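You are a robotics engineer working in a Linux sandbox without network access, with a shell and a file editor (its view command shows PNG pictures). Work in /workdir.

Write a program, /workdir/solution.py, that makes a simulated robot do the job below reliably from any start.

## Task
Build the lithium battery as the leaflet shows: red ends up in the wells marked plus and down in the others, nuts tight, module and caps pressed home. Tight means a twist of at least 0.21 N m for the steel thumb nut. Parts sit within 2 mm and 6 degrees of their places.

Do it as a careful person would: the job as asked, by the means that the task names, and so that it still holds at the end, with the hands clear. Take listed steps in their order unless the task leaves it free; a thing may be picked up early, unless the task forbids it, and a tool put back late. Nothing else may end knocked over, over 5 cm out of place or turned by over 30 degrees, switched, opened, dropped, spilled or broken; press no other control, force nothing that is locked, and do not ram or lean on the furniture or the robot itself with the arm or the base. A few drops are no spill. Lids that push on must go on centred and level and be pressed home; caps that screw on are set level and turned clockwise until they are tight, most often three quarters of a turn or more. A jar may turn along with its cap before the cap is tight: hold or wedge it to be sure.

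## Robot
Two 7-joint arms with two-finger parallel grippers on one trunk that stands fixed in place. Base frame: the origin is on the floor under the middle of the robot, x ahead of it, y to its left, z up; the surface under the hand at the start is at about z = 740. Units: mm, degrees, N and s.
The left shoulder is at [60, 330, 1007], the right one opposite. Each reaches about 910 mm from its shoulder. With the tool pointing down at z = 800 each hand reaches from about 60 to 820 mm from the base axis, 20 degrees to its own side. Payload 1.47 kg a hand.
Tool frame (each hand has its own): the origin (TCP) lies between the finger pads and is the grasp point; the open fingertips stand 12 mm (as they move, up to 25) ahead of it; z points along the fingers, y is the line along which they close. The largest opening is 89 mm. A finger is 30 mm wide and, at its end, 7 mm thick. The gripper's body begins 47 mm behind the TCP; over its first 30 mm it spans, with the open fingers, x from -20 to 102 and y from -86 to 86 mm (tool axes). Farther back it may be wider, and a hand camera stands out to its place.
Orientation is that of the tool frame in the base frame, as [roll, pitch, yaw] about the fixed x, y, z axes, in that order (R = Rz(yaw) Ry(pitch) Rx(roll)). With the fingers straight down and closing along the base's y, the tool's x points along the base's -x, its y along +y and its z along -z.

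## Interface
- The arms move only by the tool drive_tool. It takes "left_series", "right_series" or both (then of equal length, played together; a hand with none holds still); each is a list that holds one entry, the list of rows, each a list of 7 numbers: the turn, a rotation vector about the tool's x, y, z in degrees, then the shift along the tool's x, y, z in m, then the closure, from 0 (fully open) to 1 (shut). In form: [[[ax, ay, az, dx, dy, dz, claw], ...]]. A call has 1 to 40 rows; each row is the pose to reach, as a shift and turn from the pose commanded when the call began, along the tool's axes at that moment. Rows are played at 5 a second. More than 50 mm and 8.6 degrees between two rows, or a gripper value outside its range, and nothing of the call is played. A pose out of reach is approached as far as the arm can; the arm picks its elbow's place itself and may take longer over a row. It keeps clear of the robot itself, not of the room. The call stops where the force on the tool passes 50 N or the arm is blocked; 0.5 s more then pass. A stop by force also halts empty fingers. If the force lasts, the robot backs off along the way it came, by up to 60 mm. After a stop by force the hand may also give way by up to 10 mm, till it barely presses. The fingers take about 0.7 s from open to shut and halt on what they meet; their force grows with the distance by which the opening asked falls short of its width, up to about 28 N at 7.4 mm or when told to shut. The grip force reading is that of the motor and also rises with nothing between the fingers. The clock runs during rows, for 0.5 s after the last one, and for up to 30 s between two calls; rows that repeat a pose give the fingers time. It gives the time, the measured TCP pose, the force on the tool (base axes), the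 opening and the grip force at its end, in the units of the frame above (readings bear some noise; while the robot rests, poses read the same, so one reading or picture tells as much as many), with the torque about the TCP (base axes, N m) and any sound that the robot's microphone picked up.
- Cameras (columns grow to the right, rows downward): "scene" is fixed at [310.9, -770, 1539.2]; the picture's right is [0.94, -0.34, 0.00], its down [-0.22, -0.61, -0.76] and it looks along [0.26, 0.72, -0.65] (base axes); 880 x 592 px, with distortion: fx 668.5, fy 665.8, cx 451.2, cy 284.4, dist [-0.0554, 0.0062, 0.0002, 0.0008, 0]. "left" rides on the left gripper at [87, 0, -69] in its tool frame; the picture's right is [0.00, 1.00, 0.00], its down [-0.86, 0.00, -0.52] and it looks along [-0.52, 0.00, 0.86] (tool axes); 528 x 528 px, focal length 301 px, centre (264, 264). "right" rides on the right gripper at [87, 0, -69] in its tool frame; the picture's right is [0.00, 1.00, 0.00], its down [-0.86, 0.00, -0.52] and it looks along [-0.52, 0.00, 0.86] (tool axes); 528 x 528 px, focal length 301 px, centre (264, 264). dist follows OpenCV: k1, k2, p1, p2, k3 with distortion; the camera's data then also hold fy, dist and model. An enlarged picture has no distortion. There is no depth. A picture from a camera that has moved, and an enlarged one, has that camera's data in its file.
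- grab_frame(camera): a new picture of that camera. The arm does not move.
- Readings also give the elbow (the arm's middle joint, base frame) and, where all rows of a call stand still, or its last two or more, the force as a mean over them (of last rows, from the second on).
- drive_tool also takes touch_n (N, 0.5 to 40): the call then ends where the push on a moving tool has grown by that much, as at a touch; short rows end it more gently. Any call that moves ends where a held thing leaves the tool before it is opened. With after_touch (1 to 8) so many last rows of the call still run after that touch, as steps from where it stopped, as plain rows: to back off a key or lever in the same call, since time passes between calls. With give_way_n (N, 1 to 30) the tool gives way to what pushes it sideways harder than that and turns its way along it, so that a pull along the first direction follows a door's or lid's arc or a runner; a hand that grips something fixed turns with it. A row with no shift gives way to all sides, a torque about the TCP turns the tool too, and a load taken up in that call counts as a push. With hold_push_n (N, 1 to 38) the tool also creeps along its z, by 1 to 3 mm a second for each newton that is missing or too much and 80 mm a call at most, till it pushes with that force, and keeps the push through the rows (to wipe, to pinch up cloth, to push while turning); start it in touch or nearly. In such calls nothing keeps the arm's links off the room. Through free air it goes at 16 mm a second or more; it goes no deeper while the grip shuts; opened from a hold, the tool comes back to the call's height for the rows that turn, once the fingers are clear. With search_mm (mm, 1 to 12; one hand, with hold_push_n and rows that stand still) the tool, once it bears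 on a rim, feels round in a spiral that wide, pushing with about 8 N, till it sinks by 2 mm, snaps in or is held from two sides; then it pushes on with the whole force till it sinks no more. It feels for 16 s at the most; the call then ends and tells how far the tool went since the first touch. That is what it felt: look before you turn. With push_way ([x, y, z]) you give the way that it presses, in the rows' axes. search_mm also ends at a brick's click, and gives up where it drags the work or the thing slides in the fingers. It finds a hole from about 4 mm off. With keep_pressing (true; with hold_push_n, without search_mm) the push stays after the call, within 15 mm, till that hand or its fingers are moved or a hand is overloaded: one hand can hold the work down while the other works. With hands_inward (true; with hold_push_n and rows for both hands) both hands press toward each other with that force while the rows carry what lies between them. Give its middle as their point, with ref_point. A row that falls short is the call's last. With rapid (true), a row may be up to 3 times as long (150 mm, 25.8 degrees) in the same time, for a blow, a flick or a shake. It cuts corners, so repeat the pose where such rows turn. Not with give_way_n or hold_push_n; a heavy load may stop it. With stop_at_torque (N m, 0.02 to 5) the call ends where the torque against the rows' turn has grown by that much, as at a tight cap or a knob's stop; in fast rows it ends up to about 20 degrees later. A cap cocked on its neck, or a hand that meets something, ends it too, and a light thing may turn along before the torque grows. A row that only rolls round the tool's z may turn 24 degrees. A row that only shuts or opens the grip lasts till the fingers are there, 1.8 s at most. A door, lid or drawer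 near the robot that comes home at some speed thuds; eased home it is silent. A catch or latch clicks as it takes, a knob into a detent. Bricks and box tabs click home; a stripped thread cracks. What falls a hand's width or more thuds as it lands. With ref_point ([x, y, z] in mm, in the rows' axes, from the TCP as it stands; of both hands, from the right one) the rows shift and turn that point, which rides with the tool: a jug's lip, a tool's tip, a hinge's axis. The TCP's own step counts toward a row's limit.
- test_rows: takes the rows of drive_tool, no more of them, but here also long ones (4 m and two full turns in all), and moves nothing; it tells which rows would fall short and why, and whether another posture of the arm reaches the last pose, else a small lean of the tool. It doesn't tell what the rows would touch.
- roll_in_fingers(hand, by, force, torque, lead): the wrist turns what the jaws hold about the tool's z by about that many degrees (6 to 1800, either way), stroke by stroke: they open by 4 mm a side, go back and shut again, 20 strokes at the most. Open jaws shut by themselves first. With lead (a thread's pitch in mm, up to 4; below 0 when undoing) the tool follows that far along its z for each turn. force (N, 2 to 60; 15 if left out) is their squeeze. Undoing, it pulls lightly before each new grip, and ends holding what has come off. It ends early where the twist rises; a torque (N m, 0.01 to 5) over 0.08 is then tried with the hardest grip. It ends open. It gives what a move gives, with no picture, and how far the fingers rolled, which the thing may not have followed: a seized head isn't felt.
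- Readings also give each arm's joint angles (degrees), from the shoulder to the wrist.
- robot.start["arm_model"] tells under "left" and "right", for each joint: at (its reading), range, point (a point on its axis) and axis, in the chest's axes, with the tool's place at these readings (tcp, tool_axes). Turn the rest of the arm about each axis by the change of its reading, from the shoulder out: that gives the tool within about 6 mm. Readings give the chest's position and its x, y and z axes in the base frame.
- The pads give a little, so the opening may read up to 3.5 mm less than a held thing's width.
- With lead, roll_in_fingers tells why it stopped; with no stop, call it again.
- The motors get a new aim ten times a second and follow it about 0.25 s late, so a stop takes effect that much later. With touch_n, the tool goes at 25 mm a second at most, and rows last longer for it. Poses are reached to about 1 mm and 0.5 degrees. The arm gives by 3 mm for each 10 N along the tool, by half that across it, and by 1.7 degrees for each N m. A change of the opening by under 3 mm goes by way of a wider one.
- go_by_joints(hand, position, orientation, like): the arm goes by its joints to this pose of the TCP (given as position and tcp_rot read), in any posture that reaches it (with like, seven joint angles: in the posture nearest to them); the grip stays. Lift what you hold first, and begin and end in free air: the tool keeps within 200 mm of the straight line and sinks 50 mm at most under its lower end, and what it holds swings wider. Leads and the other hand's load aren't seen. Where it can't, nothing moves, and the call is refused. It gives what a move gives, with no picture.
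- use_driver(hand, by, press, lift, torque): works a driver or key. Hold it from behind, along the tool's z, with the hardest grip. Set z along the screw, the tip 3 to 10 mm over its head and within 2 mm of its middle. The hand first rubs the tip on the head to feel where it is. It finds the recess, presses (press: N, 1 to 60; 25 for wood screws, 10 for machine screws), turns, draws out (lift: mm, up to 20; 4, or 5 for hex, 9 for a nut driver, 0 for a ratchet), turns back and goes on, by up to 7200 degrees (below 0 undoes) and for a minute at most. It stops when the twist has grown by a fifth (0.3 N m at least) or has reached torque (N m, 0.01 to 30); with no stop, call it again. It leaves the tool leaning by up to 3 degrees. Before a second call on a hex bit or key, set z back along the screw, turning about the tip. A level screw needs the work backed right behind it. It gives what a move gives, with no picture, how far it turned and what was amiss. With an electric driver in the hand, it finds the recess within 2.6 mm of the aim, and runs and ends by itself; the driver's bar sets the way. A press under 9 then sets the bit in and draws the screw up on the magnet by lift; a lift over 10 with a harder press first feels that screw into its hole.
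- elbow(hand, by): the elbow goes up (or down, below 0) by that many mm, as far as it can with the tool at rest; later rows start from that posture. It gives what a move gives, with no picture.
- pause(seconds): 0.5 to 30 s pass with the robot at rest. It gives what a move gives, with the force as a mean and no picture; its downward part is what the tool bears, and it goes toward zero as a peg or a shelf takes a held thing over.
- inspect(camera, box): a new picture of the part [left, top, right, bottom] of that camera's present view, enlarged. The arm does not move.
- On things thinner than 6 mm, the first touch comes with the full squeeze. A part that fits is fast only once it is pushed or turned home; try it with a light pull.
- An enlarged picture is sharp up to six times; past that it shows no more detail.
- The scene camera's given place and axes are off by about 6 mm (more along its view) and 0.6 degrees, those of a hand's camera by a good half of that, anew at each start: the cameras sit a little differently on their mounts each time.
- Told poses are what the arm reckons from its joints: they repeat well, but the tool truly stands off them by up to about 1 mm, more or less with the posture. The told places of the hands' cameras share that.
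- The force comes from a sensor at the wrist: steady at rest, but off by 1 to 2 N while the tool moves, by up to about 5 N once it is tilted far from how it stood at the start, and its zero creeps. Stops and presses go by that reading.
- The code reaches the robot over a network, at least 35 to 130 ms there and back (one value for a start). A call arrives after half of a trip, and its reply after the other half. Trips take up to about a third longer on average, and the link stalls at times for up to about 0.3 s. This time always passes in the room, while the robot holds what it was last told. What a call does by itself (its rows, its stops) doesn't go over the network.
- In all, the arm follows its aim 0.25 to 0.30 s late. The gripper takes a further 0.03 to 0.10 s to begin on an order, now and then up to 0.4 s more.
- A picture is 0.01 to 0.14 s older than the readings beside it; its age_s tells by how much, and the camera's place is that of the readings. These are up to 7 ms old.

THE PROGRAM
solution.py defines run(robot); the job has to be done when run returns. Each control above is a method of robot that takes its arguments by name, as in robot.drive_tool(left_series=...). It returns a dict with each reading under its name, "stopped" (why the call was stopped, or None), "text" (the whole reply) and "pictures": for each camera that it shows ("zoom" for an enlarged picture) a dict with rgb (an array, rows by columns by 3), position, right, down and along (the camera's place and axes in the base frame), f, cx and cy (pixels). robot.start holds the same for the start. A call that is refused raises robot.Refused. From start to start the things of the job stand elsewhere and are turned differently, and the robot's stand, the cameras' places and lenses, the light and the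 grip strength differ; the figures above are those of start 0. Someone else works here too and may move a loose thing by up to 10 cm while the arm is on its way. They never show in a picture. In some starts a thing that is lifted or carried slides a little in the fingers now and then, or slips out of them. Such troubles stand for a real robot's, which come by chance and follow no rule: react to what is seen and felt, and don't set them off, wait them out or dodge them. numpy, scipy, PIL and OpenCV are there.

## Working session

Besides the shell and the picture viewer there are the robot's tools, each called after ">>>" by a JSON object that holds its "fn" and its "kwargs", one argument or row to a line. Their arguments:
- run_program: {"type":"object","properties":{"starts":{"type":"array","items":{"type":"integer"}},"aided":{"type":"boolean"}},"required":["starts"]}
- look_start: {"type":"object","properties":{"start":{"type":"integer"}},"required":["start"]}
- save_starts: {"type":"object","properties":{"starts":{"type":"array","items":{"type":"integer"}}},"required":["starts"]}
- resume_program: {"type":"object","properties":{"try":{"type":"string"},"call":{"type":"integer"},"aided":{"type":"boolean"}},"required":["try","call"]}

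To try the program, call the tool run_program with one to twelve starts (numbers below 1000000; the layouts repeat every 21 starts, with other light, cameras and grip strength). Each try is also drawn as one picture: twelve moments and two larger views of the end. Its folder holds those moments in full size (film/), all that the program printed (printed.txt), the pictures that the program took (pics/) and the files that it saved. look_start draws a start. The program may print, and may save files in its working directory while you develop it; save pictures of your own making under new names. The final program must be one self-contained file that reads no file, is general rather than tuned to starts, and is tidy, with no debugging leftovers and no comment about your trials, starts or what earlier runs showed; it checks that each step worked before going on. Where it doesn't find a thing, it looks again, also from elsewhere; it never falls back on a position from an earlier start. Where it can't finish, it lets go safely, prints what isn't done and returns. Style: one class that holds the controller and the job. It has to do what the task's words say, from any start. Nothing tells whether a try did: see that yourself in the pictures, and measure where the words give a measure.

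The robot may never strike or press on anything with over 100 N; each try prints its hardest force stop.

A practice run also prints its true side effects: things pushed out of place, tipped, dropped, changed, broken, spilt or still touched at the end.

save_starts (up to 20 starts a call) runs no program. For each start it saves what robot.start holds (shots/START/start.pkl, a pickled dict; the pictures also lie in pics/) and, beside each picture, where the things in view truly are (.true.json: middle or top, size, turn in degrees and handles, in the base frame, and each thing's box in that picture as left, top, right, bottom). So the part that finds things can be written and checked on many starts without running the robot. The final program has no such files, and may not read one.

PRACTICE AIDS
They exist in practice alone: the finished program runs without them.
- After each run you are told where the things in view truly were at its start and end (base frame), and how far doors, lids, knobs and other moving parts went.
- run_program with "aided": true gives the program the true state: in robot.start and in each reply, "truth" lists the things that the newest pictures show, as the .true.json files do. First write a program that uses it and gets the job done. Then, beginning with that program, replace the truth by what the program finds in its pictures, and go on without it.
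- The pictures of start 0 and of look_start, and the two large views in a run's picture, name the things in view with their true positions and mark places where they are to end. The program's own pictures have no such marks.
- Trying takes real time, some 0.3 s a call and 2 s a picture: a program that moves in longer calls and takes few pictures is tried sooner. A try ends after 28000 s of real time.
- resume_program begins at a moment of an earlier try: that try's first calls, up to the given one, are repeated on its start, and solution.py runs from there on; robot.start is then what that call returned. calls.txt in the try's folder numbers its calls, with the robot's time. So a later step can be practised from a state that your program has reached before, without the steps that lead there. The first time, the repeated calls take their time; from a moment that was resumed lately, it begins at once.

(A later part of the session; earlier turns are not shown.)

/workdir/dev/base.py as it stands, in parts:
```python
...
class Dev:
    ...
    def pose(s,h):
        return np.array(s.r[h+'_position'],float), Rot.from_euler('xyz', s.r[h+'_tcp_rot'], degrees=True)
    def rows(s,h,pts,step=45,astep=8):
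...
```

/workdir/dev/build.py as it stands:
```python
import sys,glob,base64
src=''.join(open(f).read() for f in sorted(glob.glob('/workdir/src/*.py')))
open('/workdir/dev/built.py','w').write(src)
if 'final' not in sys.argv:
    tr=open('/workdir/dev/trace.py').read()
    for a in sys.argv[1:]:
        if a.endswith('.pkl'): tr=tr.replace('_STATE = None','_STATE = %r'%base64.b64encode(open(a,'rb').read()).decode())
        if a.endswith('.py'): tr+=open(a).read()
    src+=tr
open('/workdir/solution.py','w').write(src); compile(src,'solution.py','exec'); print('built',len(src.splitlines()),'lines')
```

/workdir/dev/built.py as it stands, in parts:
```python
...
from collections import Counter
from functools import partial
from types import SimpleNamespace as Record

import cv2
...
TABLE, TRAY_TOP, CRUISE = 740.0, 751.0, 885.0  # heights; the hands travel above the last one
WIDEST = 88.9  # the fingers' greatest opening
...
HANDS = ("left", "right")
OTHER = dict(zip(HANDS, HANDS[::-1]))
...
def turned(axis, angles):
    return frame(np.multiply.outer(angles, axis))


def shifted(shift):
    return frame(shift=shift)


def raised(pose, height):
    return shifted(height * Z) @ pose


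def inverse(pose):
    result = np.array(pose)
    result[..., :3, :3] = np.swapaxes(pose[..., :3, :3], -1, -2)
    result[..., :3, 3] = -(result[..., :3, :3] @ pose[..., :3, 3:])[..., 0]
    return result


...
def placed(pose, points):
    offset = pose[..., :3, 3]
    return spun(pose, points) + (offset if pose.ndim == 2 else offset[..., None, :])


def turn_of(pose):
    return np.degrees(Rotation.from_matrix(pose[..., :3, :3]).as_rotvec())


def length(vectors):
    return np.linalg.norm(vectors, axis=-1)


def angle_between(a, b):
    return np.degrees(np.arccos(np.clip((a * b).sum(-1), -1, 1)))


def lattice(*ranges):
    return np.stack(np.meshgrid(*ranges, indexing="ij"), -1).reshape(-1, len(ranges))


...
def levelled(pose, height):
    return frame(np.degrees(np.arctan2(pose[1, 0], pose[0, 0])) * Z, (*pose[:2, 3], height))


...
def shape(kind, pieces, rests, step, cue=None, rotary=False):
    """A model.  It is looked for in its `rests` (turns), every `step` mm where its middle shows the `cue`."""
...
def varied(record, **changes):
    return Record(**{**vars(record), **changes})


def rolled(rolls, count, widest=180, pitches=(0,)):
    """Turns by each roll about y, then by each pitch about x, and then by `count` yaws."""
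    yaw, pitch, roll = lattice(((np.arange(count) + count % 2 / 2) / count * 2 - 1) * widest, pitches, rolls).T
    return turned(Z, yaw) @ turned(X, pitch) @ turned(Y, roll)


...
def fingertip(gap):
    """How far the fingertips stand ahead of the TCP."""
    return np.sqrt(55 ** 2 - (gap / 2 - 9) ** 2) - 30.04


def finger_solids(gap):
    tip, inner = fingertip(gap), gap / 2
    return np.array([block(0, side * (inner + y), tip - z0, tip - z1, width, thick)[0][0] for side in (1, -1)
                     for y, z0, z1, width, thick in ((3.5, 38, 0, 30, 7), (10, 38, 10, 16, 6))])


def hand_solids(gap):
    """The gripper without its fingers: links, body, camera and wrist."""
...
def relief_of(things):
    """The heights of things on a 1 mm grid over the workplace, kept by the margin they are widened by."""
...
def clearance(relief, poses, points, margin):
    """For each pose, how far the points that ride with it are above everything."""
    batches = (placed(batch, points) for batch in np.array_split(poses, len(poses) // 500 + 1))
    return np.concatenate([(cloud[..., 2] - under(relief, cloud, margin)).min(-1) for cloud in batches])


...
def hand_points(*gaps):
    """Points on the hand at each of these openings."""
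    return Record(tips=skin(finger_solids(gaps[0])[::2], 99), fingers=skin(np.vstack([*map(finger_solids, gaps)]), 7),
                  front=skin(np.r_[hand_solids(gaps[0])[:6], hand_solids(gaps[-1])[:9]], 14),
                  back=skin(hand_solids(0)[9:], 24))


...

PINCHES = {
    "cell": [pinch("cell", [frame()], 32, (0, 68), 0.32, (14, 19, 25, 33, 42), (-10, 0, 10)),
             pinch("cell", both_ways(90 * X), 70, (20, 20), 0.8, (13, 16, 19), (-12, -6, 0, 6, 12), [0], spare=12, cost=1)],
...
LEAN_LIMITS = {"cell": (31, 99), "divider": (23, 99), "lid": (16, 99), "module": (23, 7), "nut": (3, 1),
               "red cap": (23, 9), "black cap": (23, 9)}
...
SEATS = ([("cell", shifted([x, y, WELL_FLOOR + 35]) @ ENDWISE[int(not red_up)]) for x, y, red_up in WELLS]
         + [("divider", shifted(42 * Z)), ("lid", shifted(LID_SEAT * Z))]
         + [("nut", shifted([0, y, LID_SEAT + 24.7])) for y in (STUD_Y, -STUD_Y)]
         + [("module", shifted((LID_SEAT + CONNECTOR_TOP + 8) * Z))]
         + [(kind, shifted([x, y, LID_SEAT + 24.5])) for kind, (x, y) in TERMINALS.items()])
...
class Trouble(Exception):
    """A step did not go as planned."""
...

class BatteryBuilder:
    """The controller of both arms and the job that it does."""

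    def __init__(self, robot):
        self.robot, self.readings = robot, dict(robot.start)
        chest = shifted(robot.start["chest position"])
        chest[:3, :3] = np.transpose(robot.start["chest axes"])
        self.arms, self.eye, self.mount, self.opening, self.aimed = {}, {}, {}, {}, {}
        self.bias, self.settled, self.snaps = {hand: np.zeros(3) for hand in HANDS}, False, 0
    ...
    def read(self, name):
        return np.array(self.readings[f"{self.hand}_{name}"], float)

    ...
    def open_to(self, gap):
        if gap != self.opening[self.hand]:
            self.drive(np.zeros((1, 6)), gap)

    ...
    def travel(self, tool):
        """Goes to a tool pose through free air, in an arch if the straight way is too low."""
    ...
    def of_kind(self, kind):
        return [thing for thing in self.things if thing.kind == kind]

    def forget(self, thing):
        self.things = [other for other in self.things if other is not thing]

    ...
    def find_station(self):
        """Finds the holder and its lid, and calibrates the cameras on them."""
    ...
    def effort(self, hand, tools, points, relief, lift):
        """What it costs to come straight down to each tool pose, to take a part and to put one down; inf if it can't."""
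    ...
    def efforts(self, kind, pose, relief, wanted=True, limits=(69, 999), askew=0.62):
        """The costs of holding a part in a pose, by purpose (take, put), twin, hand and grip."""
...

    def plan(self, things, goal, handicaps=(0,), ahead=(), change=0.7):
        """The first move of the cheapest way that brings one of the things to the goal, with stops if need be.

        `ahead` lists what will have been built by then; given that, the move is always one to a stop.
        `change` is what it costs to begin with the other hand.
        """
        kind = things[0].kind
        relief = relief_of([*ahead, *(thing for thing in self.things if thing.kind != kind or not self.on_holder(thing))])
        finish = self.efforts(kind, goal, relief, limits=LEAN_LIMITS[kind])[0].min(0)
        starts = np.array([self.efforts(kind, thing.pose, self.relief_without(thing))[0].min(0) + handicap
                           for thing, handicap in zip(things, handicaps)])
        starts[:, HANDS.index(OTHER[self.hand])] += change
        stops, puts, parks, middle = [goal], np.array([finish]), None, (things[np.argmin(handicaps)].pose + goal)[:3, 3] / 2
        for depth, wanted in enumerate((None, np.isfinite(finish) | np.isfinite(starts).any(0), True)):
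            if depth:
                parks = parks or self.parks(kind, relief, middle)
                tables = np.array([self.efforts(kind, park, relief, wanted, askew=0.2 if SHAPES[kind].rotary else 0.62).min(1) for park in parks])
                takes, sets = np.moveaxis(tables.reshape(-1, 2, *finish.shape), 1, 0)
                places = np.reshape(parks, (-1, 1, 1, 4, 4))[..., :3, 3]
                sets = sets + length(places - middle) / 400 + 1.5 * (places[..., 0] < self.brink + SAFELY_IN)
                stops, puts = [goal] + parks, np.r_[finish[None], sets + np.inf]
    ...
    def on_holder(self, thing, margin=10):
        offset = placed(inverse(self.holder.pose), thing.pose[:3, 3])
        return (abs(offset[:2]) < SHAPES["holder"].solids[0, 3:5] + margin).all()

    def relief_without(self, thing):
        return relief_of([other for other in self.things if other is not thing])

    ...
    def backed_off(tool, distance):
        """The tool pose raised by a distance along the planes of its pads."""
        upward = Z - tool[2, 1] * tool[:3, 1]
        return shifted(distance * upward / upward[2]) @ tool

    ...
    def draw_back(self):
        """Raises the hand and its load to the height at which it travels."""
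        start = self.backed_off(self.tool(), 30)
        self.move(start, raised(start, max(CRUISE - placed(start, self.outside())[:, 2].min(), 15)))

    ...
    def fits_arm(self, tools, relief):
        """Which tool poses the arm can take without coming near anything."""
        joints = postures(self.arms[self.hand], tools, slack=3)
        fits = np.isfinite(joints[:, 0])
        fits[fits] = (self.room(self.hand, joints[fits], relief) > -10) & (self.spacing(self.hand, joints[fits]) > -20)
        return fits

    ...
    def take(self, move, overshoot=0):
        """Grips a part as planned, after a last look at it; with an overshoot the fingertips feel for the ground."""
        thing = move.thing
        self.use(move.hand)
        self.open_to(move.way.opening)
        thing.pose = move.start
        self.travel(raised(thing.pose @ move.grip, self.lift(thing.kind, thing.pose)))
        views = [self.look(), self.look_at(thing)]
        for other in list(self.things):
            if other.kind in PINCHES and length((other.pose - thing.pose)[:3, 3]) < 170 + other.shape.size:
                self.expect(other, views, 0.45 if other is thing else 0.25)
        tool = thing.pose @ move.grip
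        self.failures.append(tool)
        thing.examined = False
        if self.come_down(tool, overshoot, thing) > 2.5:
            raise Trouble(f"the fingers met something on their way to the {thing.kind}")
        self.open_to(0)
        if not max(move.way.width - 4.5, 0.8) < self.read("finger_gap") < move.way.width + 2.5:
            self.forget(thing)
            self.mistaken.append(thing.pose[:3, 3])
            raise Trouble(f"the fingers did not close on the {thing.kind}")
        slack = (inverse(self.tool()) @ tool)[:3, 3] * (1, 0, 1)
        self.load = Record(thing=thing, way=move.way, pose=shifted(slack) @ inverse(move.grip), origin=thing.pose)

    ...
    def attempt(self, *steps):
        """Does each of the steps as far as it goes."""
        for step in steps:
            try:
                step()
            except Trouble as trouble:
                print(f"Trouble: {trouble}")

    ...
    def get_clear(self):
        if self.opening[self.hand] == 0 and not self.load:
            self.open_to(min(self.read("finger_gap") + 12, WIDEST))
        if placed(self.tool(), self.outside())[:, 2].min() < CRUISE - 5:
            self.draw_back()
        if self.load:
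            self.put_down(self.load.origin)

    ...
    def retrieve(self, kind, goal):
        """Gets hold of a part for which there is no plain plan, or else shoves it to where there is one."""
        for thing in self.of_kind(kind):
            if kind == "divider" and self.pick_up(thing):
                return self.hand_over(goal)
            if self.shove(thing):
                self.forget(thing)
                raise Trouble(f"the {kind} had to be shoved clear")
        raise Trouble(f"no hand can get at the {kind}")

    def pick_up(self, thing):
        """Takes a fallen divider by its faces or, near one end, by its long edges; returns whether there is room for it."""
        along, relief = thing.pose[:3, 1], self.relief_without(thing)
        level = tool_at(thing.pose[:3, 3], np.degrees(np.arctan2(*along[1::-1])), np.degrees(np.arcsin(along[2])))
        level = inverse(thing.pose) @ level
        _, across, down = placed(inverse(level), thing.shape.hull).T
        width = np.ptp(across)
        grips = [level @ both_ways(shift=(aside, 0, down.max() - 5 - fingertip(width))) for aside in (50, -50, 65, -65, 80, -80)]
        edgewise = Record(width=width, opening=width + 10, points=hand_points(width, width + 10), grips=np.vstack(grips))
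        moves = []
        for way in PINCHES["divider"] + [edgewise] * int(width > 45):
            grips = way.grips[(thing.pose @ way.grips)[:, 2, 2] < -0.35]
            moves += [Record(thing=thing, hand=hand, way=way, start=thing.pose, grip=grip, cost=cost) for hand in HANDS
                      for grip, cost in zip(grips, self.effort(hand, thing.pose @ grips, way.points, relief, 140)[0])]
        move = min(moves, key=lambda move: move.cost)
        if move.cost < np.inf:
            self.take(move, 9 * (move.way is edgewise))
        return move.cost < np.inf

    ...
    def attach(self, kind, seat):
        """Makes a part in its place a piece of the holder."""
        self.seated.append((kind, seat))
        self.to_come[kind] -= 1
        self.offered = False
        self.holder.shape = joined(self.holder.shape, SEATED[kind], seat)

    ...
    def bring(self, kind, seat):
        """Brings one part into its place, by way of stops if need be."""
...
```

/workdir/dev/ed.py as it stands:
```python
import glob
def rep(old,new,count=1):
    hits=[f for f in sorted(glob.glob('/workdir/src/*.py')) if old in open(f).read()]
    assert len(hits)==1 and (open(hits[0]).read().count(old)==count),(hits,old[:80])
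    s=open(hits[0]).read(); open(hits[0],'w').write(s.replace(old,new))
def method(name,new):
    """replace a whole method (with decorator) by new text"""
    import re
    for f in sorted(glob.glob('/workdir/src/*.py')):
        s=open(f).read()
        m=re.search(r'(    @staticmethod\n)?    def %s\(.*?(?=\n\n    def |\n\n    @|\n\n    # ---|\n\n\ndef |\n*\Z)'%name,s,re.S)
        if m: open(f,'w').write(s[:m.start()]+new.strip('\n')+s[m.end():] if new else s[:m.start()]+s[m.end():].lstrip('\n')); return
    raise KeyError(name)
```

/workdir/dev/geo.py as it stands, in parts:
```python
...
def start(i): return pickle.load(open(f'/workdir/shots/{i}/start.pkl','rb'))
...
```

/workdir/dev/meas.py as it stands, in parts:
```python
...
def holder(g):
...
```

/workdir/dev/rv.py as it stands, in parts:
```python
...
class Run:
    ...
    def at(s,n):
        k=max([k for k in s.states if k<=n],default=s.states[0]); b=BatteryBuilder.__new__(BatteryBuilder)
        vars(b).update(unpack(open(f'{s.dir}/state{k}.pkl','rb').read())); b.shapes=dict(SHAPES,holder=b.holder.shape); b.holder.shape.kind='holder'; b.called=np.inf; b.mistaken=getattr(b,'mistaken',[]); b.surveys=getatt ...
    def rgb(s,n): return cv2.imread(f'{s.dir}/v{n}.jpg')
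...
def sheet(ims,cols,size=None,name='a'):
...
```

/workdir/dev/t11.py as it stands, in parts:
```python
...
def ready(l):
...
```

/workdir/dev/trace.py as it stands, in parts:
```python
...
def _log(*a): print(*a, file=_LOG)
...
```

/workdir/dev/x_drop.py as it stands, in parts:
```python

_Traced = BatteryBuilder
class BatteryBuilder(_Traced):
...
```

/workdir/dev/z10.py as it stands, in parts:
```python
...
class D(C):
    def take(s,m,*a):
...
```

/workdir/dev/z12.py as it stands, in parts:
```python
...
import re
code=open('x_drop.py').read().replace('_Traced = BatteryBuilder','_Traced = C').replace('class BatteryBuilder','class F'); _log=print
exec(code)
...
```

```bash
cd /workdir; grep -n -A26 "^TAKE right 63" runs/028_start2/trace.txt | cut -c1-200 | grep -v "follow \(cell\|nut\|module\|red\|black\|lid\)" ; grep -n -A12 "^TAKE left 2 \[ 0. 56" runs/028_start2/trace.txt | cut -c1-10 | tail -1; grep -n -B7 -A2 "hand was stopped" runs/028_start2/trace.txt | cut -c1-220 | head -14; for s in 0 3 18 20 16 7 17; do grep "^== recover" runs/028_start$s/trace.txt | head -4 | cut -d' ' -f4 | tr '\n' ' '; echo; done
```

```text
166:TAKE right 63.37828299778615 [-13.  50.   4.] lean 11.0 (9,)
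167-  #326 t737 r drive1 [ 482.3 -127.4  934.9] g73.4 F[-0.5 -0.2  0.1] Mz-0.01   
168-  #327 t739 r go_by [ 643.2 -260.7  937.6] g73.4 F[-0.2 -0.1  0. ] Mz0.01   
169-  #331 t742 r drive3 [ 642.2 -259.5  828.7] g73.4 F[ 0.  -0.5 -0.4] Mz-0.01   
170-  #334 t746 r drive11 [ 642.5 -259.3  782.2] g73.4 F[ 0.1 -0.2 -0.1] Mz0.01 {'touch_n': 4}  
171-  #335 t748 r drive1 [ 642.6 -259.3  784. ] g63.4 F[1.1 0.7 2.3] Mz0.02   
172-  #336 t749 r drive4 [ 641.9 -258.7  929.1] g63.4 F[ 0.7 -0.4 -0.2] Mz-0.02   
173-  #337 t752 r go_by [ 511.2 -131.5  970.3] g62.6 F[-0.3 -0.2 -0.8] Mz-0.04   
174-  #338 t755 r go_by [548.8 -94.7 947.7] g62.6 F[-0.5 -0.2  0. ] Mz-0.06   
175-PLAN divider left final=True cost10.8 [501. -88. 950.]->[535. -89. 799.] lean 15/15 w2 grip[-42.9   0.   56.1] 0.6s
176-TAKE left 2 [ 0. 56. 43.] lean 15.0 ()
177-  #339 t757 l drive1 [ 500.   346.5 1240.1] g10.4 F[ 0.3  0.2 -0.2] Mz0.01   
178-  #340 t760 l go_by [ 444.5  -88.6 1042.4] g10.4 F[-0.2  0.3 -0.2] Mz-0.02   
179-    follow divider True q0.85 n156 d[-0.9  1.2  0. ] r[-0. -0.  1.] at [499.6 -87.3 949.6] v[342, 343]
180-  #344 t762 l drive1 [ 444.3  -88.2 1020.7] g10.4 F[-0.2  0.7  0.3] Mz-0.03   
181-    follow divider True q0.81 n79 d[-0.4  0.3  0. ] r[ 0.  -0.  -0.1] at [499.3 -87.  949.6] v[346]
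182-  #347 t766 l drive8 [443.7 -88.1 992.5] g10.4 F[0.  0.  0.5] Mz0.00 {'touch_n': 4}  
183-  #348 t767 l drive1 [443.7 -87.9 992.2] g2.2 F[0.1 0.5 0.4] Mz-0.01   
184-  #349 t768 r drive1 [548.5 -94.5 947.9] g88.6 F[-0.3 -0.3  0.1] Mz-0.04   
185-  #350 t769 r drive3 [ 548.3 -198.5  913.3] g88.6 F[0.  1.7 1.3] Mz-0.04   
186-    WAY n30 top55 mean39  0.1s
187-  #351 t775 l drive23 [ 485.1 -124.1  916. ] g2.2 F[0.  0.3 0. ] Mz-0.01   
188-  #352 drive_tool TROUBLE the divider slipped out of the fingers at [ 547. -106.  909.] :: 
189-!! RECOVER the divider slipped out of the fingers
190-== recover call 352 t779 done 1 MB371
191-  #353 t780 l drive1 [ 547.6 -106.1  909.4] g11.9 F[-0.3  0.3  0.3] Mz0.00   
192-  #354 t782 l drive1 [ 547.6 -106.1  909.4] g88.9 F[-0.4  0.3  0.2] Mz0.00   
188-  #352
234-    follow holder True q0.91 n695 d[ 0.3  0.  -0. ] r[-0.   0.   0.1] at [534.8 -89.1 750.8] v[429, 430]
235-    follow divider False q0.23 n108 d[0. 0. 0.] r[0. 0. 0.] at [534.8 -89.1 792.8] v[429, 430]
236-TAKE right 66.02333828147098 [-23.  80.   0.] lean 0.0 (9,)
237-  #431 t934 r drive1 [435.  -84.  942.8] g76.3 F[-0.4 -0.8 -0.2] Mz0.11   
238-  #432 t936 r go_by [567.3 -42.3 909.7] g76.3 F[-0.5 -0.5 -0.3] Mz0.01   
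239-  #436 t939 r drive3 [568.6 -42.4 818.1] g76.3 F[-0.2 -0.4 -0.1] Mz0.01   
240-  #439 t942 r drive7 [567.9 -42.3 794.5] g76.3 F[-0.9 -0.5  0.7] Mz0.00 {'touch_n': 4}  
241:  #440 drive_tool TROUBLE the right hand was stopped: stopped in row 1 (right hand): the force on the tool passed its limit at 50 N (the readings are from after the stop); the commanded pose is now the measured one a
242:!! RECOVER the right hand was stopped: stopped in row 1 (right hand): the force on the tool passed its limit at 50 N (the readings are from after the stop); the commanded pose is now the measured one
243-== recover call 440 t944 done 1 MB376
244-  #441 t946 r drive1 [570.7 -41.4 804.7] g11.9 F[0.  0.3 1.2] Mz-0.01   stops so far: 1, the hardest at 50 N
98 145 174 203 
99 257 396 532 
101 148 177 206 
99 147 176 205 
96 152 181 210 
154 207 261 424 
98 159 211 260 
```

```bash
cd /workdir/dev; cat > z13.py <<'EOF'
from rv import *
ims=[]
for s in (0,3,18,20,16,2):
    r=Run(f'028_{s}'); L=open(r.dir+'/trace.txt').read().split('\n'); i=[k for k,l in enumerate(L) if l.startswith('EXAMINED divider')][0]
    l=[l for l in L[:i] if 'search divider' in l][-1]; n=int(l.split('v[')[1].split(',')[0]); ims.append(r.rgb(n))
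sheet(ims,3,420)
EOF
python3 z13.py
```

```text
(no output)
```

View /workdir/view/a.png

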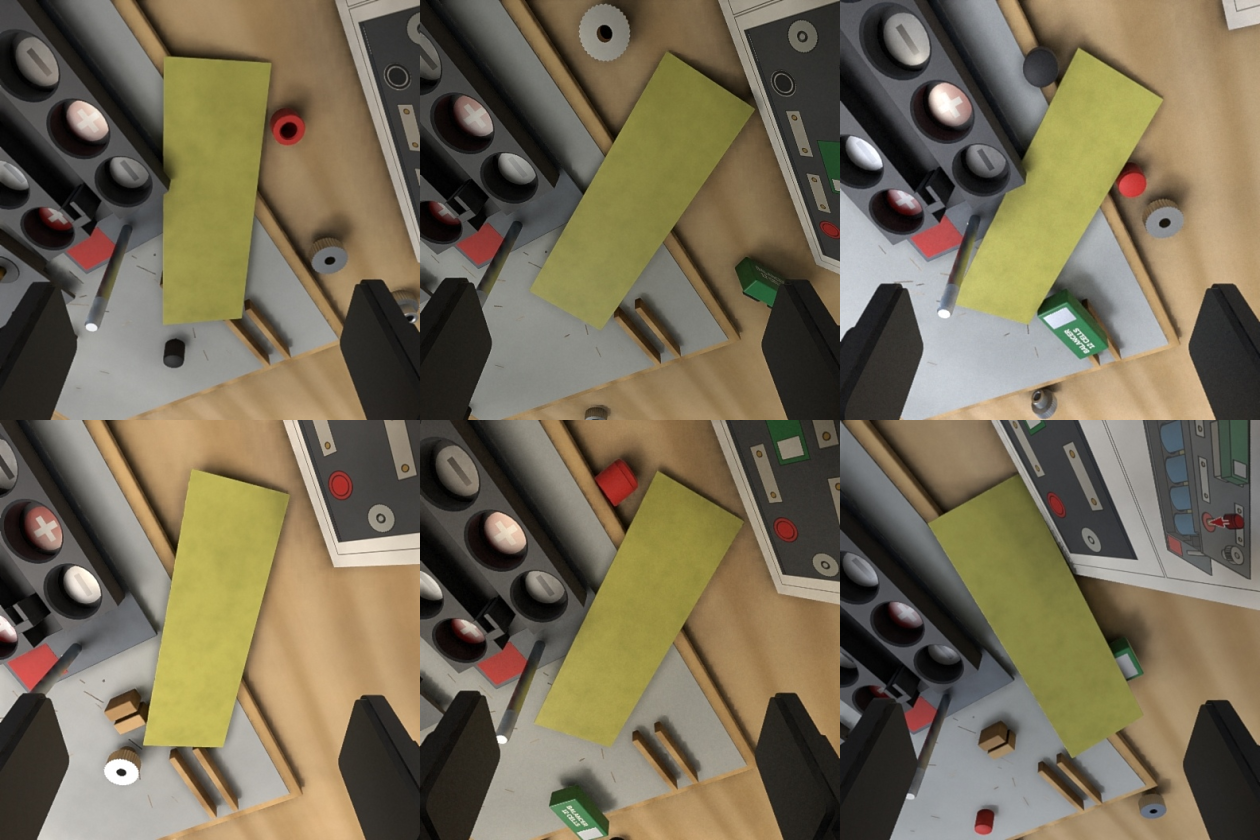

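```bash
cd /workdir/dev; cat > e45.py <<'EOF'
from ed import *
rep('''PINCHES = {
''','''def edge_pinch():
    """The tool poses that take a fallen divider by its long edges, with the fingertips just short of its lower face."""
    aside, pitch, face, side = lattice(np.arange(-90, 91, 10), np.arange(-45, 46, 15), (0, 180), (0, 180)).T
    corner = np.outer(-15 * np.sign(pitch), X) + fingertip(66) * Z
    grips = (shifted(np.outer(aside, Y)) @ turned(Y, face + 90) @ turned(Z, side + 90) @ shifted(-2.5 * Z)
             @ turned(Y, pitch) @ shifted(-corner))
    return Record(width=66, opening=75, grips=grips, costs=abs(pitch) / 10 + (1 - abs(aside) / 90), points=hand_points(66, 75))


EDGEWISE = edge_pinch()
PINCHES = {
''')
method('pick_up','''
    def pick_up(self, thing):
        """Takes a fallen divider by its faces or by its long edges; returns whether there is room for that."""
        relief, moves = self.relief_without(thing), []
        for way, hand in product((*PINCHES["divider"], EDGEWISE), HANDS):
            upright = np.flatnonzero((thing.pose @ way.grips)[:, 2, 2] < -0.5)
            tools = thing.pose @ way.grips[upright]
            costs = self.effort(hand, tools, way.points, relief, 140)[0] + way.costs[upright] * (way is EDGEWISE)
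            costs += np.clip(8 - clearance(relief, tools, way.points.fingers, 2), 0, 8) * (way is EDGEWISE)
            moves += [Record(thing=thing, hand=hand, way=way, start=thing.pose, grip=grip, cost=cost)
                      for grip, cost in zip(way.grips[upright], costs) if cost < np.inf]
        if moves:
            move = min(moves, key=lambda move: move.cost)
            self.take(move, 9 * (move.way is EDGEWISE))
        return bool(moves)
''')
rep('''from functools import partial
''','''from functools import partial
from itertools import product
''')
rep('''return shifted(distance * upward / upward[2]) @ tool''','''return shifted(distance * upward / max(upward[2], 0.2)) @ tool''')
rep('''        self.open_to(0)
        if not max(move.way.width - 4.5''','''        self.open_to(move.way.width - 9 if overshoot else 0)
        if not max(move.way.width - 4.5''')
method('hand_over','''
    def offer(self, goal, obstacle):
        """Holds the divider upright in the air so that the other hand can take it on; returns that hand's move."""
        thing, giver = self.load.thing, self.hand
        tools = shifted((500, self.holder.pose[1, 3], 1000)) @ rolled([0, 180], 24) @ inverse(self.load.pose)
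        tools = tools[self.fits_arm(tools, self.relief_without(thing)) & (tools[:, 2, 2] < 0.1)]
        for tool in tools[np.argsort(tools[:, 1, 2] * self.arms[giver].points[1, 1])][:10]:
            obstacle.pose, upright = tool, levelled(tool @ self.load.pose, 1000)
            thing.pose = upright
            self.things.append(obstacle)
            try:
                move = self.plan([thing], goal, hands=[OTHER[giver]])
            except NoGrip:
                continue
            finally:
                self.forget(obstacle)
            self.travel(tool)
            return move
        raise Trouble("the divider cannot be handed over")

    def hand_over(self, goal):
        """Passes the divider to the other hand, which takes it by its upper edge; returns that move."""
        giver, load = self.hand, self.load
        solids = np.r_[finger_solids(load.way.width), hand_solids(load.way.width)]
        obstacle = Record(kind="hand", shape=shape("hand", [(solids, [np.zeros((0, 16))])], None, None))
        self.draw_back()
        move = self.offer(goal, obstacle)
        self.things.append(obstacle)
        self.hand, self.load = move.hand, None
        try:
            self.take(move)
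        except Trouble:
            self.attempt(self.get_clear, self.rest)
            self.hand, self.load = giver, load
            raise
        finally:
            self.forget(obstacle)
        self.hand, load, self.load = giver, varied(self.load, origin=goal), None
        self.attempt(partial(self.open_to, WIDEST), lambda: self.move(self.tool() @ shifted(-110 * Z)), self.rest)
        self.hand, self.load = move.hand, load
        return move
''')
rep('''ahead=(), change=0.7):''','''ahead=(), hands=HANDS):''')
rep('''        `change` is what it costs to begin with the other hand.
''','''        `hands` are those that may begin.
''')
rep('''        starts[:, HANDS.index(OTHER[self.hand])] += change
''','''        starts += [[0.7 * (hand != self.hand) if hand in hands else np.inf] for hand in HANDS]
''')
EOF
python3 e45.py; cat > z14.py <<'EOF'
from z10 import *
def state(run,n,cells=True):
    r=Run(run); o=r.at(n); b=ready(int(run.split('_')[1])%21); b.__class__=D; b.things=o.things; b.holder=o.holder; b.walls=o.walls; b.surveys=3
    if cells:
        b.things=[t for t in b.things if t.kind!='cell']
        for k,s in SEATS[:12]: b.attach(k,s)
    for t in b.things: t.examined=True
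    return b
if __name__=='__main__':
  for a in sys.argv[1:]:
    run,n=a.split(':'); b=state('028_'+run,int(n)); t=b.of_kind('divider')
    if not t: print(a,'none'); continue
    t=t[0]; s=f'{a} {(t.pose-b.holder.pose)[:3,3].round()} {t.pose[:3,0].round(2)}'; t0=time.time()
    try: b.bring('divider',dict(SEATS)['divider']); s+=' OK'
    except Trouble as e: s+=f' !!{e}'
    print(s,''.join(b.out),f'room {b.worst:.0f} {time.time()-t0:.0f}s',flush=True)
EOF
python3 - <<'EOF'
import sys; sys.path.insert(0,'/workdir/dev')
from rv import *
g=EDGEWISE.grips
for i in (12,13,16,8): 
    tips=placed(g[i],hand_points(66).tips); print(g[i][:3].round(2).tolist(), 'deepest x',(tips[:,0]*np.sign(g[i][0,2])).max().round(1))
EOF
(timeout 250 python3 z14.py 0:145 3:257 18:148 20:147 > /tmp/a.txt 2>&1 &  timeout 250 python3 z14.py 16:152 7:207 17:159 17:211 > /tmp/b.txt 2>&1; wait); cat /tmp/a.txt /tmp/b.txt | cut -c1-330
```

```text
[[0.0, -0.0, 1.0, -21.95], [1.0, 0.0, 0.0, -90.0], [-0.0, 1.0, 0.0, -0.0]] deepest x -2.5
[[-0.0, 0.0, 1.0, -21.95], [-1.0, -0.0, 0.0, -90.0], [0.0, -1.0, 0.0, -0.0]] deepest x -2.5
[[-0.26, -0.0, 0.97, -25.17], [0.97, 0.0, 0.26, -80.54], [-0.0, 1.0, 0.0, -0.0]] deepest x -2.5
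[[0.26, -0.0, 0.97, -25.17], [0.97, 0.0, -0.26, -99.46], [-0.0, 1.0, 0.0, -0.0]] deepest x -2.5
0:145 [  62. -156.    9.] [-0.23  0.   -0.97] OK  [r w66 at[-25.  81.  -0.] lean13] div:l15/15h13.2 J[  2.   8.   0. 104.  52.  78.  39.] J[  1.  25.   0. 112.  91.  89. 133.] [l w2 at[ 0. 86. 43.] lean15] room 95 2s
3:257 [  81. -164.   14.] [0.05 0.24 0.97] OK  [r w66 at[25. 59.  0.] lean12] div:l8/8 J[ 12.  15.   0. 109.  41.  68. -26.] J[  6.  23.   0. 114.  94.  86. -47.] [l w2 at[ 0.  3. 42.] lean8] room 93 2s
18:148 [  54. -153.   11.] [-0.21 -0.02 -0.98] !!no hand can get at the divider  room 999 1s
20:147 [  92. -169.    6.] [-0.23  0.09 -0.97] OK  [r w66 at[-25. -21.  -0.] lean17] div:l0/0h13.2 J[ 18.  14.   0. 127. 104.  79. -53.] [l w2 at[-0. 80. 43.] lean0] room 193 2s
16:152 [  66. -159.    9.] [-0.18 -0.05 -0.98] OK  [r w66 at[-25. -81.  -0.] lean6] div:l8/7h5.3 J[  6.  -8.   0. 136.  49.  71. -40.] J[  2.   2.   0. 143.  91.  89. -55.] [l w2 at[ 0. 29. 48.] lean8] room 94 2s
7:207 [-185.   -0.  199.] [0. 1. 0.] OK  [r w2 at[-0. -0. 37.] lean0] room 263 1s
17:159 [-185.    0.  199.] [-1. -0.  0.] OK  [r w2 at[-0. -0. 37.] lean0] room 308 1s
17:211 [-185.    0.  199.] [-1.  0.  0.] OK  [r w2 at[-0. -0. 37.] lean0] room 308 1s
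```

```bash
cd /workdir/dev; cat > z15.py <<'EOF'
from z14 import *
for run,n in ((16,152),(0,145),(3,257),(20,147),(18,148),(7,207),(2,98),(8,98),(14,98)):
    b=state(f'028_{run}',n); goal=raised(b.holder.pose@dict(SEATS)['divider'],6); rel=relief_of([t for t in b.things if t.kind!='divider'])
    fin=b.efforts('divider',goal,rel,limits=LEAN_LIMITS['divider'])[0].min(0); w=PINCHES['divider'][0]; i=np.flatnonzero(angle_between(w.grips[:,:3,2],-Z)<1)
    print(run,b.holder.pose[:2,3].round(1),w.grips[i,2,3].round(),fin[:,i].round(1).tolist())
EOF
python3 z15.py; grep -n -A22 "^TAKE left" ../runs/028_start8/trace.txt | cut -c1-170 | tail -14
```

```text
16 [485.2 -38.5] [46. 43. 40. 37. 46. 43. 40. 37.] [[2.7, 2.4, 2.4, 2.4, 2.7, 2.4, 2.4, 2.4], [2.7, 2.3, 2.3, 2.3, 2.7, 2.3, 2.3, 2.3]]
0 [585.6 -37.6] [46. 43. 40. 37. 46. 43. 40. 37.] [[2.7, 2.3, 2.3, 2.3, 2.7, 2.3, 2.3, 2.3], [2.6, 2.3, 2.3, 2.3, 2.6, 2.3, 2.3, 2.3]]
3 [484.6 -39.6] [46. 43. 40. 37. 46. 43. 40. 37.] [[2.7, 2.4, 2.4, 2.4, 2.7, 2.4, 2.4, 2.4], [2.7, 2.3, 2.3, 2.3, 2.7, 2.3, 2.3, 2.3]]
20 [636.3  60.6] [46. 43. 40. 37. 46. 43. 40. 37.] [[2.6, 2.3, 2.3, 2.3, 2.6, 2.3, 2.3, 2.3], [inf, inf, inf, inf, inf, inf, inf, inf]]
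18 [584.8  11.6] [46. 43. 40. 37. 46. 43. 40. 37.] [[2.6, 2.3, 2.3, 2.3, 2.6, 2.3, 2.3, 2.3], [2.7, 2.3, 2.3, 2.3, 2.7, 2.3, 2.3, 2.3]]
7 [685.2 -90.3] [46. 43. 40. 37. 46. 43. 40. 37.] [[inf, inf, inf, inf, inf, inf, inf, inf], [2.7, 2.3, 2.3, 2.3, 2.7, 2.3, 2.3, 2.3]]
2 [535.3 -88.9] [46. 43. 40. 37. 46. 43. 40. 37.] [[2.7, 2.4, 2.4, 2.4, 2.7, 2.4, 2.4, 2.4], [2.6, 2.3, 2.3, 2.3, 2.6, 2.3, 2.3, 2.3]]
8 [483.7 -38.4] [46. 43. 40. 37. 46. 43. 40. 37.] [[2.7, 2.4, 2.4, 2.4, 2.7, 2.4, 2.4, 2.4], [2.7, 2.3, 2.3, 2.3, 2.7, 2.3, 2.3, 2.3]]
14 [484.1 -39.4] [46. 43. 40. 37. 46. 43. 40. 37.] [[2.7, 2.4, 2.4, 2.4, 2.7, 2.4, 2.4, 2.4], [2.7, 2.3, 2.3, 2.3, 2.7, 2.3, 2.3, 2.3]]
245-  #379 t665 r drive3 [ 436.5 -158.6  964.1] g88.8 F[-0.6  0.8  1.7] Mz-0.08   
246-  #380 t667 r go_by [ 500.3 -346.4 1240. ] g88.8 F[-0.2  0.9 -0.1] Mz-0.01   
247-    WAY n12 top51 mean41  0.1s
248-  #381 t671 l drive15 [536.8 -12.3 864.5] g2.0 F[-0.2 -0.2  0.2] Mz0.00   
249-  #382 t675 l drive15 [483.7  13.6 881.8] g2.0 F[ 0.1 -0.4  0.3] Mz0.00   
250-    JOINTS [ 45.5  14.1 -11.6 115.4  12.3  47.1 116.3]
251-    LOAD divider q[] d[0. 0. 0.] r[0. 0. 0.] v[384, 385]
252-    follow holder True q0.87 n559 d[ 0.4 -0.8 -0.1] r[-0.  -0.  -0.1] at [484.  -39.4 750.9] v[384, 385]
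253-  #386 t678 l drive6 [484.   10.7 866.1] g2.0 F[-0.1 -0.4  0.5] Mz0.01 {'touch_n': 4}  
254-  #387 t681 l drive13 [484.   12.2 852.7] g2.0 F[ 0.1 -0.6  0.1] Mz0.01   
255-  #388 t683 l drive5 [484.3  12.8 832.2] g2.0 F[-0.4 -0.7  0.5] Mz0.01 {'touch_n': 7} STOP stopped in row 5 (left hand): the force on the too 
256-  #389 t684 l drive1 [484.3  12.8 832.2] g10.0 F[-0.2 -0.4  0.1] Mz0.01   
257-  #390 t686 l drive3 [483.8  14.  911.6] g10.0 F[-0.2 -0.4  0.2] Mz0.02   
258-  #391 t689 l go_by [528.1 -77.5 963.6] g10.0 F[ 0.  -0.9  0. ] Mz0.01   
```

```bash
cd /workdir/dev; cat > z16.py <<'EOF'
from z14 import *
class E(D):
    def plan(s,things,goal,*a,**k):
        if 'hands' in k:
            t=things[0]; st=s.efforts('divider',t.pose,s.relief_without(t))[0].min(0); w=PINCHES['divider'][0]; i=np.flatnonzero(angle_between(w.grips[:,:3,2],-Z)<1)
            fin=s.efforts('divider',goal,s.relief_without(t),limits=LEAN_LIMITS['divider'])[0].min(0)
            print(t.pose[:3,3].round(),t.pose[:3,1].round(2),s.things[-1].pose[:3].round(1).tolist(),'\n',st[:,i].round(1).tolist(),fin[:,i].round(1).tolist())
        return super().plan(things,goal,*a,**k)
b=state('028_16',152); b.__class__=E; b.bring('divider',dict(SEATS)['divider']); print(b.out)
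EOF
python3 z16.py;  grep -n -A14 "^TAKE left" ../runs/028_start8/trace.txt | cut -c1-170 | head -5;  grep -n -B14  "RECOVER the divider does not" ../runs/028_start8/trace.txt | cut -c1-170
```

```text
[ 500.  -38. 1000.] [-0.97 -0.26  0.  ] [[1.0, 0.0, 0.0, 428.0], [-0.0, -0.0, 1.0, -74.6], [0.0, -1.0, -0.0, 1000.0]] 
 [[0.5, 0.2, 0.1, 0.1, 0.5, 0.2, 0.1, 0.1], [0.4, 0.0, 0.0, 0.0, 0.4, 0.0, 0.0, 0.0]] [[inf, inf, inf, inf, inf, inf, inf, inf], [inf, inf, inf, inf, inf, inf, inf, inf]]
[' [r w66 at[-25. -81.  -0.] lean6]', ' div:l8/7h5.3', ' J[  6.  -8.   0. 136.  49.  71. -40.]', ' J[  2.   2.   0. 143.  91.  89. -55.]', ' [l w2 at[ 0. 29. 48.] lean8]']
94:TAKE left 2 [ 0. 53. 39.] lean 8.0 ()
95-  #178 t359 l drive1 [ 500.1  346.7 1239.6] g10.4 F[ 0.4 -0.2 -0.3] Mz0.00   
96-  #179 t361 l go_by [ 552.   -38.7 1039.1] g10.4 F[ 0.8  0.1 -0.2] Mz0.01   
97-    follow divider True q0.71 n144 d[-2.8 -0.5  0. ] r[ 0.  0. -0.] at [497.3 -38.6 950.2] v[181, 182]
98-  #183 t363 l drive1 [ 549.6  -38.8 1019.3] g10.4 F[ 0.3  0.1 -0.5] Mz0.01   
114-  #199 t391 l drive5 [484.1  13.  881.8] g2.0 F[ 0.5  0.1 -0.1] Mz0.00   
115-    JOINTS [ 46.3  14.3 -12.4 115.2  12.6  47.2 116.1]
116-    LOAD divider q[] d[0. 0. 0.] r[0. 0. 0.] v[201, 202]
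117-    follow holder True q0.87 n564 d[-0.  -0.  -0.1] r[-0. -0.  0.] at [483.9 -39.2 750.9] v[201, 202]
118-  #203 t395 l drive6 [485.6  10.6 866.2] g2.0 F[0.6 0.  0.3] Mz0.00 {'touch_n': 4}  
119-  #204 t398 l drive13 [485.7  12.  855.2] g2.0 F[ 0.1 -0.5  3.7] Mz-0.06   
120-  #205 t399 l drive5 [485.9  12.  855.2] g2.0 F[0.2 0.7 0.6] Mz-0.08 {'touch_n': 7} STOP stopped in row 3 (left hand): the force on the too 
121-  #206 t401 l drive5 [483.2  13.9 881.2] g2.0 F[ 0.7  0.  -0.2] Mz-0.01   
122-    JOINTS [ 45.9  13.9 -11.8 115.9  12.1  46.6 116.9]
123-    LOAD divider q[] d[0. 0. 0.] r[0. 0. 0.] v[208, 209]
124-    follow holder True q0.87 n558 d[-0.2 -0.2 -0. ] r[-0. -0.  0.] at [483.7 -39.3 751. ] v[208, 209]
125-  #210 t404 l drive6 [482.1  10.6 866. ] g2.0 F[ 0.1  0.1 -0.4] Mz0.01 {'touch_n': 4}  
126-  #211 t408 l drive13 [482.   12.1 855.1] g2.0 F[ 1.5 -0.4  2.8] Mz0.01   
127-  #212 t409 l drive5 [482.3  12.2 855.1] g2.0 F[1.2 0.6 1. ] Mz-0.02 {'touch_n': 7} STOP stopped in row 3 (left hand): the force on the too 
128:!! RECOVER the divider does not go into its slots
```

```bash
cd /workdir/dev; cat > e46.py <<'EOF'
from ed import *
rep('''        relief = relief_of([*ahead, *(thing for thing in self.things if thing.kind != kind or not self.on_holder(thing))])
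''','''        staying = [thing for thing in self.things if thing.pose[2, 3] < CRUISE + 50]
        relief = relief_of([*ahead, *(thing for thing in staying if thing.kind != kind or not self.on_holder(thing))])
''')
EOF
python3 e46.py; (timeout 250 python3 z14.py 0:145 3:257 20:147 16:152 > /tmp/a.txt 2>&1 &  timeout 250 python3 z10.py 7 17 2 13 > /tmp/b.txt 2>&1; wait); cat /tmp/a.txt /tmp/b.txt | grep -v "no place" | sed -e 's/J\[[^]]*\]//g' | cut -c1-230
```

```text
0:145 [  62. -156.    9.] [-0.23  0.   -0.97] OK  [r w66 at[-25.  81.  -0.] lean13]   [l w2 at[-0. -0. 37.] lean0] room 95 2s
3:257 [  81. -164.   14.] [0.05 0.24 0.97] OK  [r w66 at[25. 59.  0.] lean12]   [l w2 at[-0. -0. 43.] lean0] room 93 2s
20:147 [  92. -169.    6.] [-0.23  0.09 -0.97] OK  [r w66 at[-25. -21.  -0.] lean17] div:l8/8h5.3  [l w2 at[ 0. 29. 48.] lean8] room 193 2s
16:152 [  66. -159.    9.] [-0.18 -0.05 -0.98] OK  [r w66 at[-25. -81.  -0.] lean6]   [l w2 at[-0. -0. 37.] lean0] room 94 2s
/workdir/dev/built.py:331: RuntimeWarning: invalid value encountered in cast
  cells = np.clip((points[..., :2] - GRID_ORIGIN + 0.5).astype(int), 0, GRID_SIZE - 1)
7 [ -78. -255.    1.] [-0.3 -1. ] OK  [r w66 at[-22.  90.  -0.] lean0] div:l22/23h5.4   [l w2 at[ 0. 36. 46.] lean22] room 44 2s
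7 [ -69. -260.    1.] [ 0. -1.] OK  [r w66 at[-22.  90.  -0.] lean0] div:l22/23h5.4  [l w2 at[ 0. 36. 46.] lean22] room 44 2s
7 [ -83. -259.    1.] [-0. -1.] OK  [r w66 at[-22.  90.  -0.] lean0] div:l22/23h5.4  [l w2 at[ 0. 36. 46.] lean22] room 44 2s
7 [  56. -133.   25.] [-0.7 -0.7] OK  [l w2 at[ 0. 98. 47.] lean49]   [r w2 at[-0. -0. 37.] lean0] room 44 2s
17 [ -72. -258.    1.] [-0.1 -1. ] OK  [r w66 at[-22.  90.  -0.] lean0] div:l22/23h5.4   [l w2 at[ 0. 36. 46.] lean22] room 94 2s
17 [-121. -275.    1.] [1.  0.2] OK  [r w66 at[-22.  90.  -0.] lean0] div:l22/23h5.4  [l w2 at[ 0. 36. 46.] lean22] room 94 2s
17 [-104. -314.    1.] [-1. -0.] OK  [r w66 at[-22. -90.  -0.] lean0] div:l15/15h6.3  [l w2 at[ 0. 33. 49.] lean15] room 94 2s
17 [-133. -276.    1.] [1.  0.1] OK  [r w66 at[-22.  90.  -0.] lean0] div:l22/23h5.4  [l w2 at[ 0. 36. 46.] lean22] room 94 2s
17 [  56. -133.   25.] [-0.7 -0.7] OK  [r w2 at[ 0. 93. 48.] lean48] div:l23/23h5.4  [l w2 at[ 0. 36. 46.] lean23] room 94 2s
2 [  56. -133.   25.] [-0.7 -0.7] OK  [r w2 at[ 0. 93. 48.] lean48] div:l23/23h5.4   [l w2 at[ 0. 36. 46.] lean23] room 44 2s
13 [  56. -133.   25.] [-0.7 -0.7] OK  [r w2 at[ 0. 93. 48.] lean48] div:l23/22h5.4  [l w2 at[ 0. 36. 46.] lean23] room 146 2s
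```

```bash
cd /workdir/runs; for d in 02[0-7]_*; do [ -f $d/printed.txt ] || continue; s=$(grep -o "the [a-z ]* slipped" $d/printed.txt | sed -e 's/the //' -e 's/ slipped//' | tr '\n' ','); e=$(grep -c "^Stopped" $d/printed.txt); [ -n "$s" ] && echo -n "$d:$s$([ $e = 1 ] && echo FAIL) | "; done; echo; ls -d 02[0-7]_* | cut -c1-3 | uniq -c | tr '\n' ' '
```

```text
021_start19:cell,cell, | 021_start2:cell,nut, | 021_start6:cell, | 023_start2:black cap,FAIL | 025_start129:cell,cell,nut,nut,FAIL | 025_start131:cell,cell,FAIL | 025_start134:cell, | 025_start137:cell,cell,FAIL | 025_start140:cell,cell,divider,FAIL | 026_start148:cell,FAIL | 026_start153:cell,cell,FAIL | 026_start156:cell,cell,cell,FAIL | 026_start158:cell,FAIL | 026_start159:cell,cell,FAIL | 026_start163:cell,FAIL | 027_start169:divider,nut, | 027_start174:cell,divider,FAIL | 027_start177:cell,FAIL | 
      1 020      12 021       1 022      12 023       1 024      12 025      12 026      12 027 
```

```bash
cd /workdir/dev; cat > x_stress.py <<'EOF'

class _Enough(BaseException): pass
_Traced = BatteryBuilder
class BatteryBuilder(_Traced):
    _armed = False; _limit = 1850
    def stress(self):
        self._rng = np.random.default_rng(int(self.robot.start['pictures']['left']['rgb'].sum()) % 100000)
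        cells = any(abs(t.pose[2, 2]) < 0.5 for t in self.of_kind('cell')); self._due = False
        chosen = set(self._rng.choice(12, 8, replace=False)) if cells else {12, 13, 14, 16, 17 + int(self._rng.integers(2))}
        _log('STRESS', cells, sorted(map(int, chosen)))
        for i, (kind, seat) in enumerate(SEATS):
            if i == 15 or i > 16 and i not in chosen: continue
            if kind == 'cell': self.persist(self.make_room)
            self._due = i in chosen or cells and i > 11
            try: self.persist(self.bring, kind, seat)
            except Trouble as t:
                _log('GAVE UP', kind, i); print('GAVE UP', kind, i)
                if kind in ('cell', 'lid'): return
    def persist(self, step, *a):
        if step.__name__ == 'bring': self.save(f'bring {a[0]}')
        seen = []
        for _ in range(6):
            try: return step(*a)
            except Trouble as trouble:
                seen.append(str(trouble))
                if seen.count(str(trouble)) > 1 and str(trouble).startswith('no ') : self.save('stuck'); self.attempt(self.get_clear); break
                self.recover(trouble)
        raise Trouble('gave up')
    def build(self):
        try:
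            self.attempt(self.unfold); self.find_station(); self.persist(self.find_parts); self.stress()
        except _Enough: _log('TIME UP'); print('time up')
        except BaseException: _tb.print_exc(file=_LOG); print('CRASH', _tb.format_exc()[-300:])
        self.save('end')
    def call(self, *a, **k):
        if self.readings['time_s'] > self._limit and not self.load: raise _Enough()
        return super().call(*a, **k)
    def attempt(self, *steps):
        for step in steps:
            try: step()
            except Trouble as trouble: _log(f'! attempt: {trouble}')
    def recover(self, trouble):
        _log(f"!! RECOVER {trouble}"); self.save('recover'); self._recovering = True
        self.attempt(self.get_clear, self.get_clear, self.let_go, self.find_parts)
    def carry_to(self, tool, above):
        self._armed = getattr(self, '_due', False); 
        try: super().carry_to(tool, above)
        finally: self._armed = False
    def move(self, *tools, **o):
        if self._armed and o.get('step') == 16 and len(tools) > 3:
            self._armed = self._due = False; n = len(tools); k = int(self._rng.uniform(1, n - 1 if self._rng.random() < 0.6 else min(n - 1, 12))) + 1
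            if k > 8: super().move(*tools[:k - 6], **o)
            part = tools[max(k - 6, 0) if k > 8 else 0:k + 1]; rows = inverse(self.aimed[self.hand]) @ np.array(part); rows = np.c_[turn_of(rows), rows[:, :3, 3] / 1000]
            if length(np.diff(np.r_[np.zeros((1, 6)), rows], axis=0)[:, 3:]).max() > 0.048 or length(np.diff(np.r_[np.zeros((1, 6)), rows], axis=0)[:, :3]).max() > 8.4:
                super().move(*part[:-1], **o); part = part[-1:]; rows = np.zeros((1, 6)); part = [self.aimed[self.hand]]
            claws = [1 - self.opening[self.hand] / WIDEST] * (len(rows) - 2) + [1 - min(self.load.way.width + 5, WIDEST) / WIDEST] * min(2, len(rows))
            load, self.load = self.load, None
            self.call('drive_tool', part[-1], **{f'{self.hand}_series': [[[*r.tolist(), float(c)] for r, c in zip(rows, claws)]]})
            _log('DROP', load.thing.kind, k, n, (self.tool() @ load.pose - self.holder.pose)[:3, 3].round())
            self.opening[self.hand] = min(load.way.width + 5, WIDEST); self.forget(load.thing)
            raise Trouble(f'the {load.thing.kind} was dropped')
        return super().move(*tools, **o)
    def take(self, move, *a):
        if move.thing.kind == 'divider': _log('TAKE', move.hand, move.way.width, move.grip[:3, 3].round(), 'lean', angle_between((move.start @ move.grip)[:3, 2], -Z).round(), a)
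        return super().take(move, *a)
    def shove(self, thing):
        r = super().shove(thing); _log('SHOVE', thing.kind, thing.pose[:3, 3].round(), r); return r
EOF
cat > z17.py <<'EOF'
from t11 import *
import traceback as _tb; _LOG=sys.stdout
code=open('x_stress.py').read().replace('_Traced = BatteryBuilder','_Traced = C').replace('class BatteryBuilder','class F'); _log=lambda *a: print(*a,end=' | ')
exec(code)
class G(F):
    def save(s,w): pass
    def take(s,m,*a): s._m=m; s._p=m.thing.pose; super().take(m,*a)
    def recover(s,t): s.get_clear(); s._m.thing.pose=s._p; s.things.append(s._m.thing); s.failures=[]
b=ready(int(sys.argv[1])); b.__class__=G; b._limit=1e9; b.walls=b.holder.pose[:2,3]+(415,655); b.robot.start={'pictures':{'left':{'rgb':np.ones(5)}}}; b.surveys=1
b.stress(); print(b.to_come)
EOF
(timeout 400 python3 z17.py 16 > /tmp/a.txt 2>&1 &  timeout 400 python3 z17.py 8 > /tmp/b.txt 2>&1; wait); cat /tmp/a.txt /tmp/b.txt | cut -c1-1200
```

```text
STRESS False [12, 13, 14, 16, 18] | TAKE left 2 [-0. -0. 37.] lean 0.0 () | DROP divider 7 33 [ -82. -133.   65.] | DROP lid 2 16 [-137.    2.   11.] | DROP nut 28 66 [-145. -105.   34.] | DROP module 3 42 [ -43. -313.   30.] | DROP red cap 9 14 [  2. -96. 105.] | {'tray': 1, 'leaflet': 1, 'lid': 0, 'holder': 1, 'divider': 0, 'cell': 0, 'module': 0, 'red cap': 0, 'black cap': 1, 'nut': 1}
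STRESS True [0, 3, 4, 5, 6, 8, 10, 11] | DROP cell 15 16 [ 33. 100.  76.] | DROP cell 4 38 [  7. 255.  50.] | DROP cell 39 40 [ 33. -60.  76.] | DROP cell 11 45 [ 71. 191.  50.] | DROP cell 12 24 [  3. 180. 104.] | DROP cell 2 26 [-51. 184.  51.] | DROP cell 10 32 [-108.  115.   58.] | DROP cell 2 68 [-187.  317.   51.] | TAKE left 2 [-0. -0. 37.] lean 0.0 () | DROP divider 11 33 [-119. -105.   56.] | DROP lid 14 16 [-0.  0. 97.] | DROP nut 2 60 [ -64. -400.   10.] | DROP module 2 17 [ 115. -163.   27.] | {'tray': 1, 'leaflet': 1, 'lid': 0, 'holder': 1, 'divider': 0, 'cell': 0, 'module': 0, 'red cap': 1, 'black cap': 1, 'nut': 1}
```

```bash
cd /workdir; python3 dev/build.py dev/x_stress.py; rm -rf dev/src_029x; cp -r src dev/src_029x
```

```text
built 2040 lines
```

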